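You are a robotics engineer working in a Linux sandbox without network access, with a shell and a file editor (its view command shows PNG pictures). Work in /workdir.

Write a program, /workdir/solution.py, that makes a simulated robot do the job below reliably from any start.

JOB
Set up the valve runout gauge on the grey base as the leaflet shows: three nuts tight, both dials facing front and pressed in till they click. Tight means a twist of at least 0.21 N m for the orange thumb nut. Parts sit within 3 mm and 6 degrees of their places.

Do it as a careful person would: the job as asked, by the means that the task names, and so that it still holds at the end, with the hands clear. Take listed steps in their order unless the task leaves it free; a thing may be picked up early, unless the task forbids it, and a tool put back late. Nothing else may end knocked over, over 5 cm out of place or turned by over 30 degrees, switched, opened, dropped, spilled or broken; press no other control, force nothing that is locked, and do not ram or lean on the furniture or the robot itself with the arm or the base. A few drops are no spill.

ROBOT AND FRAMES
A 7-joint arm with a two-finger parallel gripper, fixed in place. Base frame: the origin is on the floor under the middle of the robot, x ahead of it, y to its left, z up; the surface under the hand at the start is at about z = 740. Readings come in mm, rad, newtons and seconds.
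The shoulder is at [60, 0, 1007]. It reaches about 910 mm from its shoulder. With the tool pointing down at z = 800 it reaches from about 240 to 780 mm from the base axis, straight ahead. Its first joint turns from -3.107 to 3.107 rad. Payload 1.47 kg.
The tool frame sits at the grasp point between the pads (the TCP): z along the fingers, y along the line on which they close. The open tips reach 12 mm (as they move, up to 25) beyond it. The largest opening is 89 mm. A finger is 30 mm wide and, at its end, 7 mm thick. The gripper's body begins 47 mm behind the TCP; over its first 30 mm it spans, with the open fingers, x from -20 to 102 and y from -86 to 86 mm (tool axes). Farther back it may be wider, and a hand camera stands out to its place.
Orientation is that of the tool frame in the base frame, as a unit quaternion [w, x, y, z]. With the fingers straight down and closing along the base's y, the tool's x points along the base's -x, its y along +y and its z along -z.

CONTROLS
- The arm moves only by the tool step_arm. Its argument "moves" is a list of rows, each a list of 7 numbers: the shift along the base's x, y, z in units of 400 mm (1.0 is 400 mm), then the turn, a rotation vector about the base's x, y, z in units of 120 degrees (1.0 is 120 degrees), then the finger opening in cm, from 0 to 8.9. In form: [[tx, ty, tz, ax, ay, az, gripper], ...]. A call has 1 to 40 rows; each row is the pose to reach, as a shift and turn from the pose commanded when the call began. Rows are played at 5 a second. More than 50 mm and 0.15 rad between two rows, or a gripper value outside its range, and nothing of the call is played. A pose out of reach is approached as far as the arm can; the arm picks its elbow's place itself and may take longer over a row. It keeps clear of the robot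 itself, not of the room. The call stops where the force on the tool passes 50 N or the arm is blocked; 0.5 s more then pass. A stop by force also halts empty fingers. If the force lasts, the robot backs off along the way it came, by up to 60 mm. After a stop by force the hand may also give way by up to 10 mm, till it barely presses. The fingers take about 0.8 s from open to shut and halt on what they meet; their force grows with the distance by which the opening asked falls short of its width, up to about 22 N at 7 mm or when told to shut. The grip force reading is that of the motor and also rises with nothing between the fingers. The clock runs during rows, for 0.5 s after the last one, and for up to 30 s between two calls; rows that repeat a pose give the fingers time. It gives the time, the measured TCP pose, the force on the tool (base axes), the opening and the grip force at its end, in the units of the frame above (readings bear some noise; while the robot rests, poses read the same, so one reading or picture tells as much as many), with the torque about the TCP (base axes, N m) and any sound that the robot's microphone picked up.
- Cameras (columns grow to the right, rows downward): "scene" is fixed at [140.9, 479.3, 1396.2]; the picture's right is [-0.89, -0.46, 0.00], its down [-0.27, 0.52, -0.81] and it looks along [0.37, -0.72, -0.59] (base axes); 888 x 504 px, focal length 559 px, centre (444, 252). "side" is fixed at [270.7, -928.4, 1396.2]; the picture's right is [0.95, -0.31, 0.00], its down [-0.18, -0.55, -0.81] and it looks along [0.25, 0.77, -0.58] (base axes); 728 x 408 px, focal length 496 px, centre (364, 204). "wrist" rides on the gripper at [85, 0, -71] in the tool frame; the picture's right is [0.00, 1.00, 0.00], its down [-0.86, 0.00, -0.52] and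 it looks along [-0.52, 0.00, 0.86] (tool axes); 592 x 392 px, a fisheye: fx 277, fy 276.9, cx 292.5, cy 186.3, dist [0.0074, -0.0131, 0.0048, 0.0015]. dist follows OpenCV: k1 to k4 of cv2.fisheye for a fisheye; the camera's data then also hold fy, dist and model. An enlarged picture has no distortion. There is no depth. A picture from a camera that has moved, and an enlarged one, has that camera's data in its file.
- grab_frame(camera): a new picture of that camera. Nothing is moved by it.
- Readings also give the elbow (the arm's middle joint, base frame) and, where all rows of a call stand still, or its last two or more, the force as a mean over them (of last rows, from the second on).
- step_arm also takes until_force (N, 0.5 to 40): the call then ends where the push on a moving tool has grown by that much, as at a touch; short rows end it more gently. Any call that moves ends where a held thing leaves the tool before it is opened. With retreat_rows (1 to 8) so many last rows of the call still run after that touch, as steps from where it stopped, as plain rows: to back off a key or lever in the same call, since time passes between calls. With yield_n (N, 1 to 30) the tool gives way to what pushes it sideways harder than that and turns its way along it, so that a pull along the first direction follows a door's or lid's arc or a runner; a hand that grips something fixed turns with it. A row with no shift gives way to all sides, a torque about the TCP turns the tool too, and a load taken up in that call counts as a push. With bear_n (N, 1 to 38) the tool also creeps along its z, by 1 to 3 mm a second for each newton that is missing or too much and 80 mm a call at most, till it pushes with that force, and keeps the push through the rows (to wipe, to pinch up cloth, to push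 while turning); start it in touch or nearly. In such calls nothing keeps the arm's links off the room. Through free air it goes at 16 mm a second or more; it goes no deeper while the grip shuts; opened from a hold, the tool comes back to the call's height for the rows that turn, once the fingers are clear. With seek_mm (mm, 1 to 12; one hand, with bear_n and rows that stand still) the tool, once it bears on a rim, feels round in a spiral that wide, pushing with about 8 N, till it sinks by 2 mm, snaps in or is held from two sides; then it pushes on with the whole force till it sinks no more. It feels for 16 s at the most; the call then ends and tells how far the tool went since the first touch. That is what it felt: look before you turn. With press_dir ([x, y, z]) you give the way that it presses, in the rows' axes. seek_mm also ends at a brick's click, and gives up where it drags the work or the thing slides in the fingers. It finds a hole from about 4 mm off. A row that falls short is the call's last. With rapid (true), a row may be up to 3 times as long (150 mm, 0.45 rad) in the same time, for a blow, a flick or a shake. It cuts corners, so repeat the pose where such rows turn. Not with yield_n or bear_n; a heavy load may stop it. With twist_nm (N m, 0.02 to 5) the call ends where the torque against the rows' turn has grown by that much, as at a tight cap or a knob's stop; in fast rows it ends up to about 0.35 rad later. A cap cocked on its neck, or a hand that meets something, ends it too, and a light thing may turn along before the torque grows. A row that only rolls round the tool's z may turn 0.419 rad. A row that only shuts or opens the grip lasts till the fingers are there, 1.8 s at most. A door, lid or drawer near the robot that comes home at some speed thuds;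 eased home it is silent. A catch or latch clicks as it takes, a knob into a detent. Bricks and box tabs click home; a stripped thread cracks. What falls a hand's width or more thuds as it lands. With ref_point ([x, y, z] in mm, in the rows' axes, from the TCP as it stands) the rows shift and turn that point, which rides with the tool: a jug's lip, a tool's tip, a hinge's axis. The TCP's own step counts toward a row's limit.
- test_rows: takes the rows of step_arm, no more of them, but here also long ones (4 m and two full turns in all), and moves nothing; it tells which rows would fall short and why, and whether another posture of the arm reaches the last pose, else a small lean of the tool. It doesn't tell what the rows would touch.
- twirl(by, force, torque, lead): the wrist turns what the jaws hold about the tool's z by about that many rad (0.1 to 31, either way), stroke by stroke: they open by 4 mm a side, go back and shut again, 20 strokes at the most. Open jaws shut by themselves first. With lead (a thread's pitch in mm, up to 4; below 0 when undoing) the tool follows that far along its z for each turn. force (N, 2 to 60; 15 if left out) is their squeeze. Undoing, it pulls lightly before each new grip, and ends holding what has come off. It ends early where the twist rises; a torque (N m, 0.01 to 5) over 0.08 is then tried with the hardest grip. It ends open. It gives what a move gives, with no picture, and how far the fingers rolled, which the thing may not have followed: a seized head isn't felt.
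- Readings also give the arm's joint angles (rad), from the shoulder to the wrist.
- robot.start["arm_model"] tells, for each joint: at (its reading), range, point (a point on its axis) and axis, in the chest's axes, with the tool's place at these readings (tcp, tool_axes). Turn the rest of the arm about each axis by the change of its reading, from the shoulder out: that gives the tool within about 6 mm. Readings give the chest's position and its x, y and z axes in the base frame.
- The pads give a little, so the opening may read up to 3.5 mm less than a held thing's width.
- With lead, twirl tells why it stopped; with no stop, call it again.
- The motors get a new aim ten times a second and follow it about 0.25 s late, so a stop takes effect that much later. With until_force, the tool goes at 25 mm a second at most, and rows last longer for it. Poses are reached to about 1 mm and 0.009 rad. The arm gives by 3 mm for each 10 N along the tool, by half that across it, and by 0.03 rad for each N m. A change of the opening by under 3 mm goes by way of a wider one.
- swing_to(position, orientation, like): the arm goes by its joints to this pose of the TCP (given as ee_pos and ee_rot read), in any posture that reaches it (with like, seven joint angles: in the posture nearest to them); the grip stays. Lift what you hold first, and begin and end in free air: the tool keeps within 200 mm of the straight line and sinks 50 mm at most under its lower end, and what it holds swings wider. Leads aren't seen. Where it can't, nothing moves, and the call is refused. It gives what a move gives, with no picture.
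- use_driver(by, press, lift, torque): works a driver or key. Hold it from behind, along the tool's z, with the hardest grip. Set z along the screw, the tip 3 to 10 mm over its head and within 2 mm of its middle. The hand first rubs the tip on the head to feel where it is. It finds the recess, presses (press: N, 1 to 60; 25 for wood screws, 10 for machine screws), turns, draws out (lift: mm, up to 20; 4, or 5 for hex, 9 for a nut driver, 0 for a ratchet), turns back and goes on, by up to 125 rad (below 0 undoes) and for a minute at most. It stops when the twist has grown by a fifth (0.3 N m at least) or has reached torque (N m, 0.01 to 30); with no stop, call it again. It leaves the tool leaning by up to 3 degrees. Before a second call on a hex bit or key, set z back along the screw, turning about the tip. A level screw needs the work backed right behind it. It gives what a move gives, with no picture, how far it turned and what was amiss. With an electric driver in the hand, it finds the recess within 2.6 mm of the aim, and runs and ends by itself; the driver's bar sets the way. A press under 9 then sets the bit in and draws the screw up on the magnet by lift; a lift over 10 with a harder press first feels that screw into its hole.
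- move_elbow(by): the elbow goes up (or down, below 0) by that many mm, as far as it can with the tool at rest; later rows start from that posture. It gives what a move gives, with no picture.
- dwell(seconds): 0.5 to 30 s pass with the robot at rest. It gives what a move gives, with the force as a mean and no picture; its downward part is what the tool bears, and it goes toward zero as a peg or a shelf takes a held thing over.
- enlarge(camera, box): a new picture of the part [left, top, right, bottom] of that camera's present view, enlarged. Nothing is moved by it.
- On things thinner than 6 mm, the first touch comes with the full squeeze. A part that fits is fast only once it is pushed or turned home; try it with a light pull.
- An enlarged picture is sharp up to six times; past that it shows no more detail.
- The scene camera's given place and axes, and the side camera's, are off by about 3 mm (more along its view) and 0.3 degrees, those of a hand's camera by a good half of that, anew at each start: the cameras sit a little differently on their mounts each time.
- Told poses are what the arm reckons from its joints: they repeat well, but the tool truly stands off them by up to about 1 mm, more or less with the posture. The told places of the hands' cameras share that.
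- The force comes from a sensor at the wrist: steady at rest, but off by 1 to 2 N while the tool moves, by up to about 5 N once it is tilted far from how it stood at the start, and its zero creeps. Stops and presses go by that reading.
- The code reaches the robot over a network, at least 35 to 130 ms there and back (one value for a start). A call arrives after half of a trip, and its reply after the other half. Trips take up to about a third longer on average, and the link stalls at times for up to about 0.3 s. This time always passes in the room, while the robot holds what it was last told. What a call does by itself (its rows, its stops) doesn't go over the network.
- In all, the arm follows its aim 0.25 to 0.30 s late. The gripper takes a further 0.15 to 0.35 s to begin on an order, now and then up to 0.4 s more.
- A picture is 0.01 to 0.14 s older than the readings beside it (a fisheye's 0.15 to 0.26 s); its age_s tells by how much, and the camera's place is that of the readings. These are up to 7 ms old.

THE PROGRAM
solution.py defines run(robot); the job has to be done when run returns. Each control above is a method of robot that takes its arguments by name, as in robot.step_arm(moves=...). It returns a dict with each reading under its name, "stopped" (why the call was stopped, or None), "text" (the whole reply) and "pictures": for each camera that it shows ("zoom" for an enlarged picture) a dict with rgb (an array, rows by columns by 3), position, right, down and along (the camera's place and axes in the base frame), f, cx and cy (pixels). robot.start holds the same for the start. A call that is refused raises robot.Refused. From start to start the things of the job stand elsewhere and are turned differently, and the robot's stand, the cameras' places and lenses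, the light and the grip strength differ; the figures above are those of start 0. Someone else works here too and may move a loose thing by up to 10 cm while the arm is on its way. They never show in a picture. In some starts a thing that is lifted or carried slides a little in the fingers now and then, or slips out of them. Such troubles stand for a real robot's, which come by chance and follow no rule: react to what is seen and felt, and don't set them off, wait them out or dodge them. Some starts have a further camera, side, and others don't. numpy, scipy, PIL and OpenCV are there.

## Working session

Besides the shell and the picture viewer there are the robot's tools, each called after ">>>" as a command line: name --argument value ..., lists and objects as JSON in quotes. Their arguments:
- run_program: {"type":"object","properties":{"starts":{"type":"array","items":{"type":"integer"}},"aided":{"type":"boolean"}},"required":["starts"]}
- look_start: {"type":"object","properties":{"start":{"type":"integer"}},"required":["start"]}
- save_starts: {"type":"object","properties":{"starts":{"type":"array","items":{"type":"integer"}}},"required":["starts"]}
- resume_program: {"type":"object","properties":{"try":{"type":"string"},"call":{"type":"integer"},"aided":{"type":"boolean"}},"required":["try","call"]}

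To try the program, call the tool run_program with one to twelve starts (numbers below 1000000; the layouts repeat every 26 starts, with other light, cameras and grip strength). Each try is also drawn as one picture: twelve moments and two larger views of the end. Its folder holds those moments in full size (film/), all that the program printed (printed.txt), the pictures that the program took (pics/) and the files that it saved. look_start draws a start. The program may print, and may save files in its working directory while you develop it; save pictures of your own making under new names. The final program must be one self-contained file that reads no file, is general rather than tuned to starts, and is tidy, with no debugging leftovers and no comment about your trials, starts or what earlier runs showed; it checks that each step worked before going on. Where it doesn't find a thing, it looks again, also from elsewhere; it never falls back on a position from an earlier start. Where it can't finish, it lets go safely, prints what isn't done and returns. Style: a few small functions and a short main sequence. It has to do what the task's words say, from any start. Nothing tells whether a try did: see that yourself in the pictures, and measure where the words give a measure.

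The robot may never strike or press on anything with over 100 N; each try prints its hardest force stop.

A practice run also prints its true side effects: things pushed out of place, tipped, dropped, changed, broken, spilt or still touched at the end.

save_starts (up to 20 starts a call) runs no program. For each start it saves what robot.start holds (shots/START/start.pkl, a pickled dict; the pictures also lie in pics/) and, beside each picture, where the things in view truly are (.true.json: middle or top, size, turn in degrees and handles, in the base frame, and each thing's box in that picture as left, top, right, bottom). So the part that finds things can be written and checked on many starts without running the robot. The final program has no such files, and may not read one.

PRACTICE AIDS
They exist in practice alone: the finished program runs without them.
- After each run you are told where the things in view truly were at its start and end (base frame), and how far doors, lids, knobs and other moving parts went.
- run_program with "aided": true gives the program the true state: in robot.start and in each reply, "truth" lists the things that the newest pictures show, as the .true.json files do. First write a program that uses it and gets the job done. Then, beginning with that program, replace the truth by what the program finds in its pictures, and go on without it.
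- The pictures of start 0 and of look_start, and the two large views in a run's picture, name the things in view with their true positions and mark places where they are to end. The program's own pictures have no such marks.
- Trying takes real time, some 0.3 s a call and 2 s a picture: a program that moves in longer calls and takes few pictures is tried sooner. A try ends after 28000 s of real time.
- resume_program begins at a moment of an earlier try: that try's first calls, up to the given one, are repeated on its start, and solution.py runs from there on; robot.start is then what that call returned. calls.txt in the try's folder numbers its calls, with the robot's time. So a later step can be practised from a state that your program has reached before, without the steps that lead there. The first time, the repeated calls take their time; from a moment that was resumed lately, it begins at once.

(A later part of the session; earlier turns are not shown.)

View /tmp/p1.png

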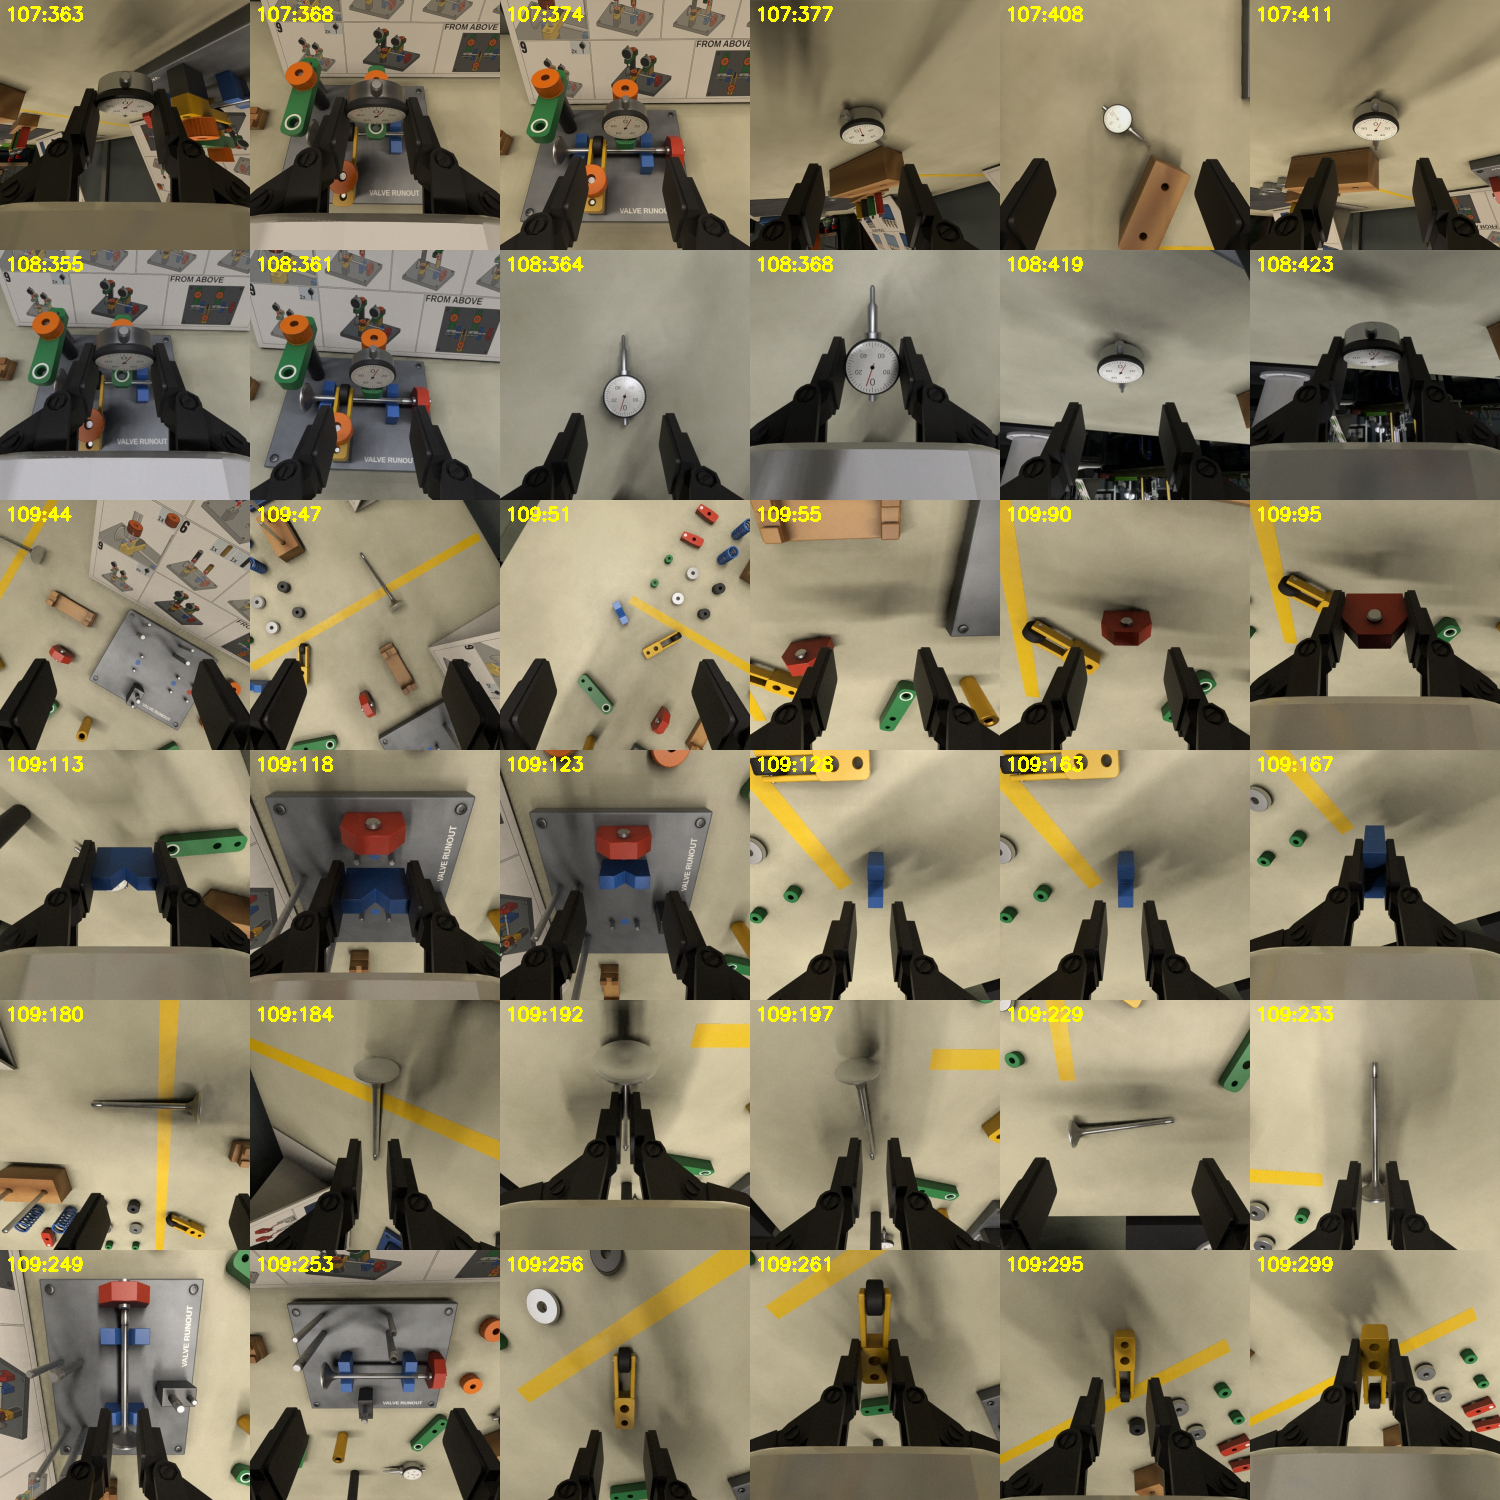

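View /tmp/p2.png

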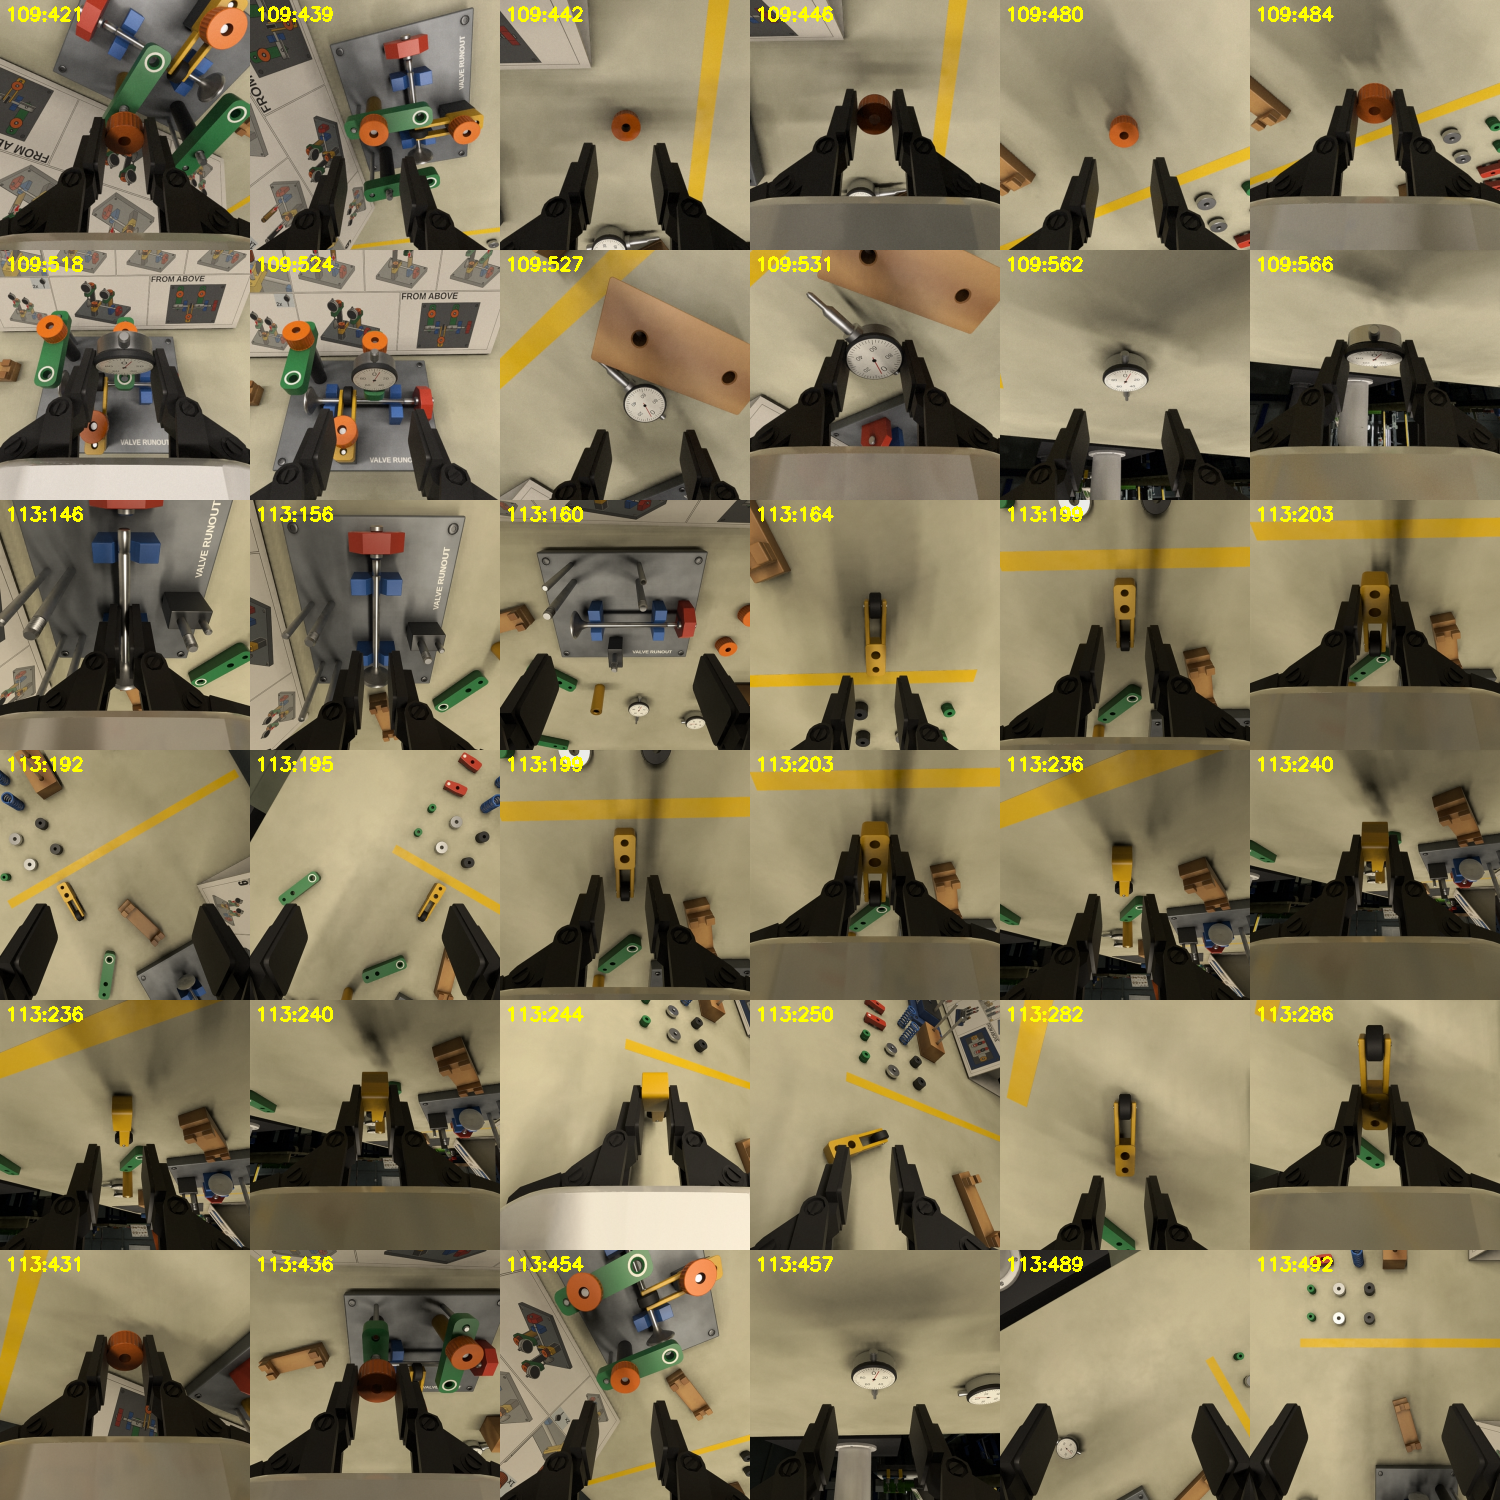

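View /tmp/p3.png

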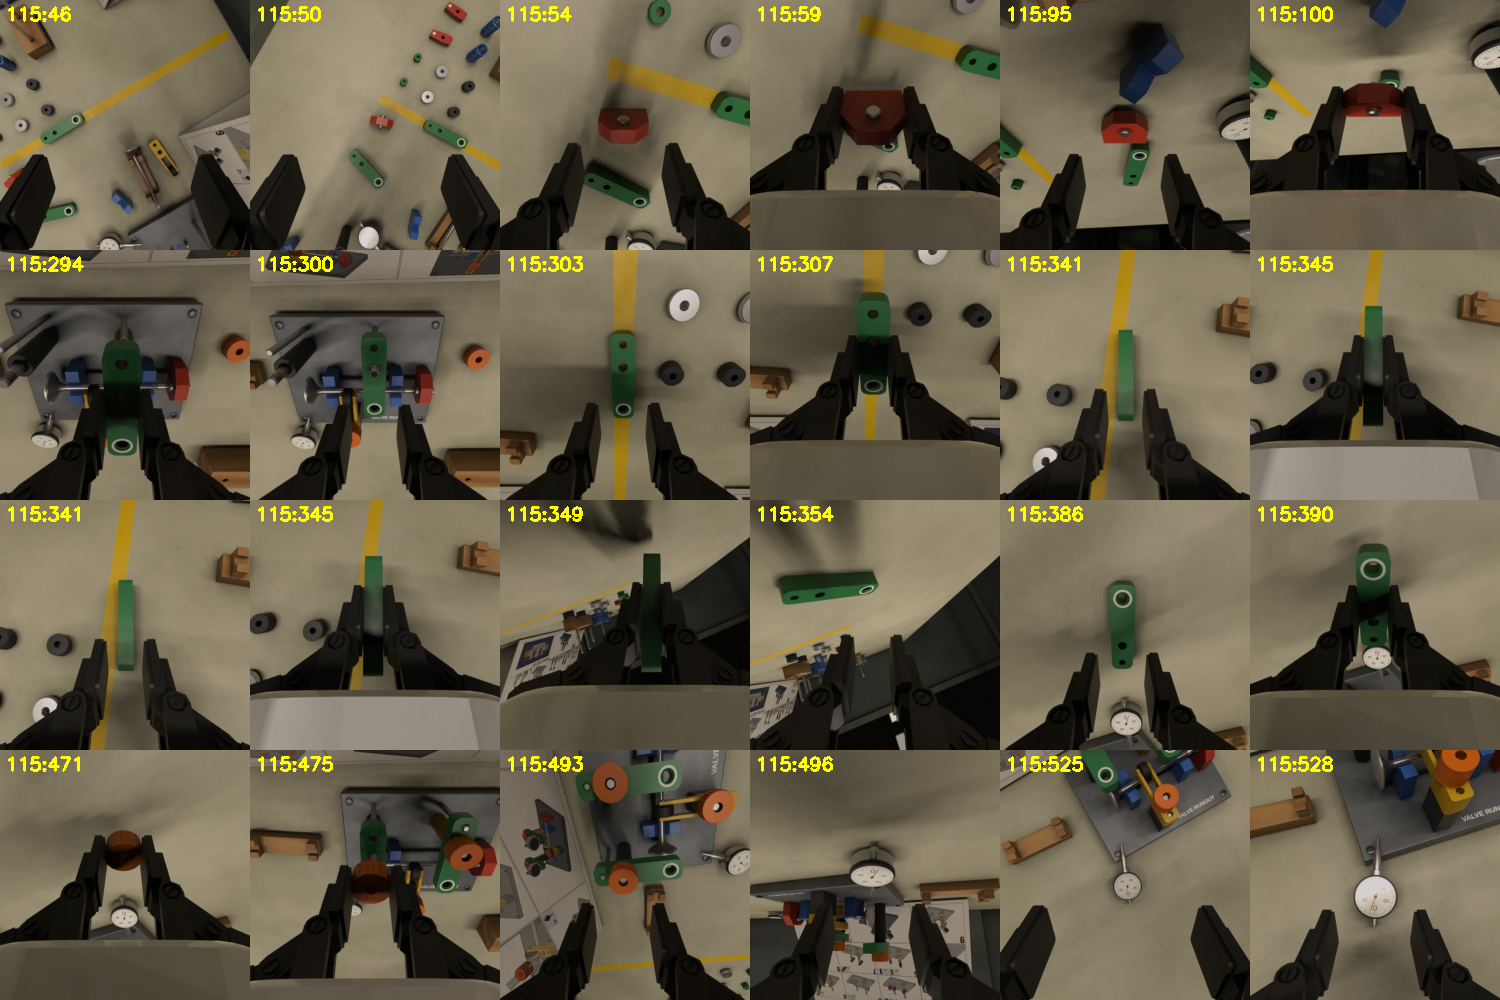

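```bash
cd /workdir && python3 - <<'E'
import glob,os
for s,n in ((108,392),(109,269),(109,456),(109,538),(113,210),(115,67),(115,315)):
    d=f'runs/031_start{s}'; calls=[l.split() for l in open(d+'/calls.txt')]
    en=[i for i,c in enumerate(calls) if c[3]=='enlarge']
    num=sorted(int(os.path.basename(f).split('_')[0]) for f in glob.glob(d+'/pics/*zoom.png')); k=num.index(n)
    print(s,n,len(en)==len(num),' '.join(f"{c[1]}{c[3][:2]}" for c in calls[en[k-1]:en[k]+1]))
E
cmp solution.py dev/solution_031_final.py && echo same; grep -nE "open\(|pickle|truth|DEV|start [0-9]|trial|print\(" solution.py; python3 -B -c "import solution; print('ok')"
```

```text
108 392 True 1136.3en 1137.7st 1143.8st 1144.5st 1145.4st 1146.2st 1147.0st 1147.9st 1148.8st 1149.6st 1150.5st 1151.3st 1152.2st 1153.8st 1155.4st 1158.4st 1159.2st 1165.3sw 1168.1st 1169.5st 1169.5en
109 269 True 531.6en 532.7st 534.0st 535.5st 537.4sw 538.3st 543.2st 544.6st 544.7en
109 456 True 1203.8en 1205.0st 1209.0st 1209.8st 1211.0st 1212.5sw 1213.3st 1220.3st 1221.7st 1221.8en
109 538 True 1527.4en 1529.0st 1535.6st 1536.8st 1543.4st 1544.8st 1544.9en
113 210 True 400.6en 402.1st 404.1st 406.2st 411.4st 412.9st 413.1en
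115 67 True 116.3en 117.4st 120.2st 121.8st 128.0st 129.4st 129.5en
115 315 True 749.6en 750.9st 751.7st 754.0st 755.4sw 756.3st 764.7st 766.1st 766.1en
same
1716:        print("Nothing is fitted: the grey base isn't in sight.")
1730:        print(f"Not fitted: {', '.join(kind for kind, _ in seats)} ({trouble}).")
ok
```

```bash
cd /workdir && cmp solution.py dev/solution_031_final.py && echo same && python3 -c "import ast;ast.parse(open('solution.py').read());print('parses')" && wc -l solution.py
```

```text
same
parses
1730 solution.py
```

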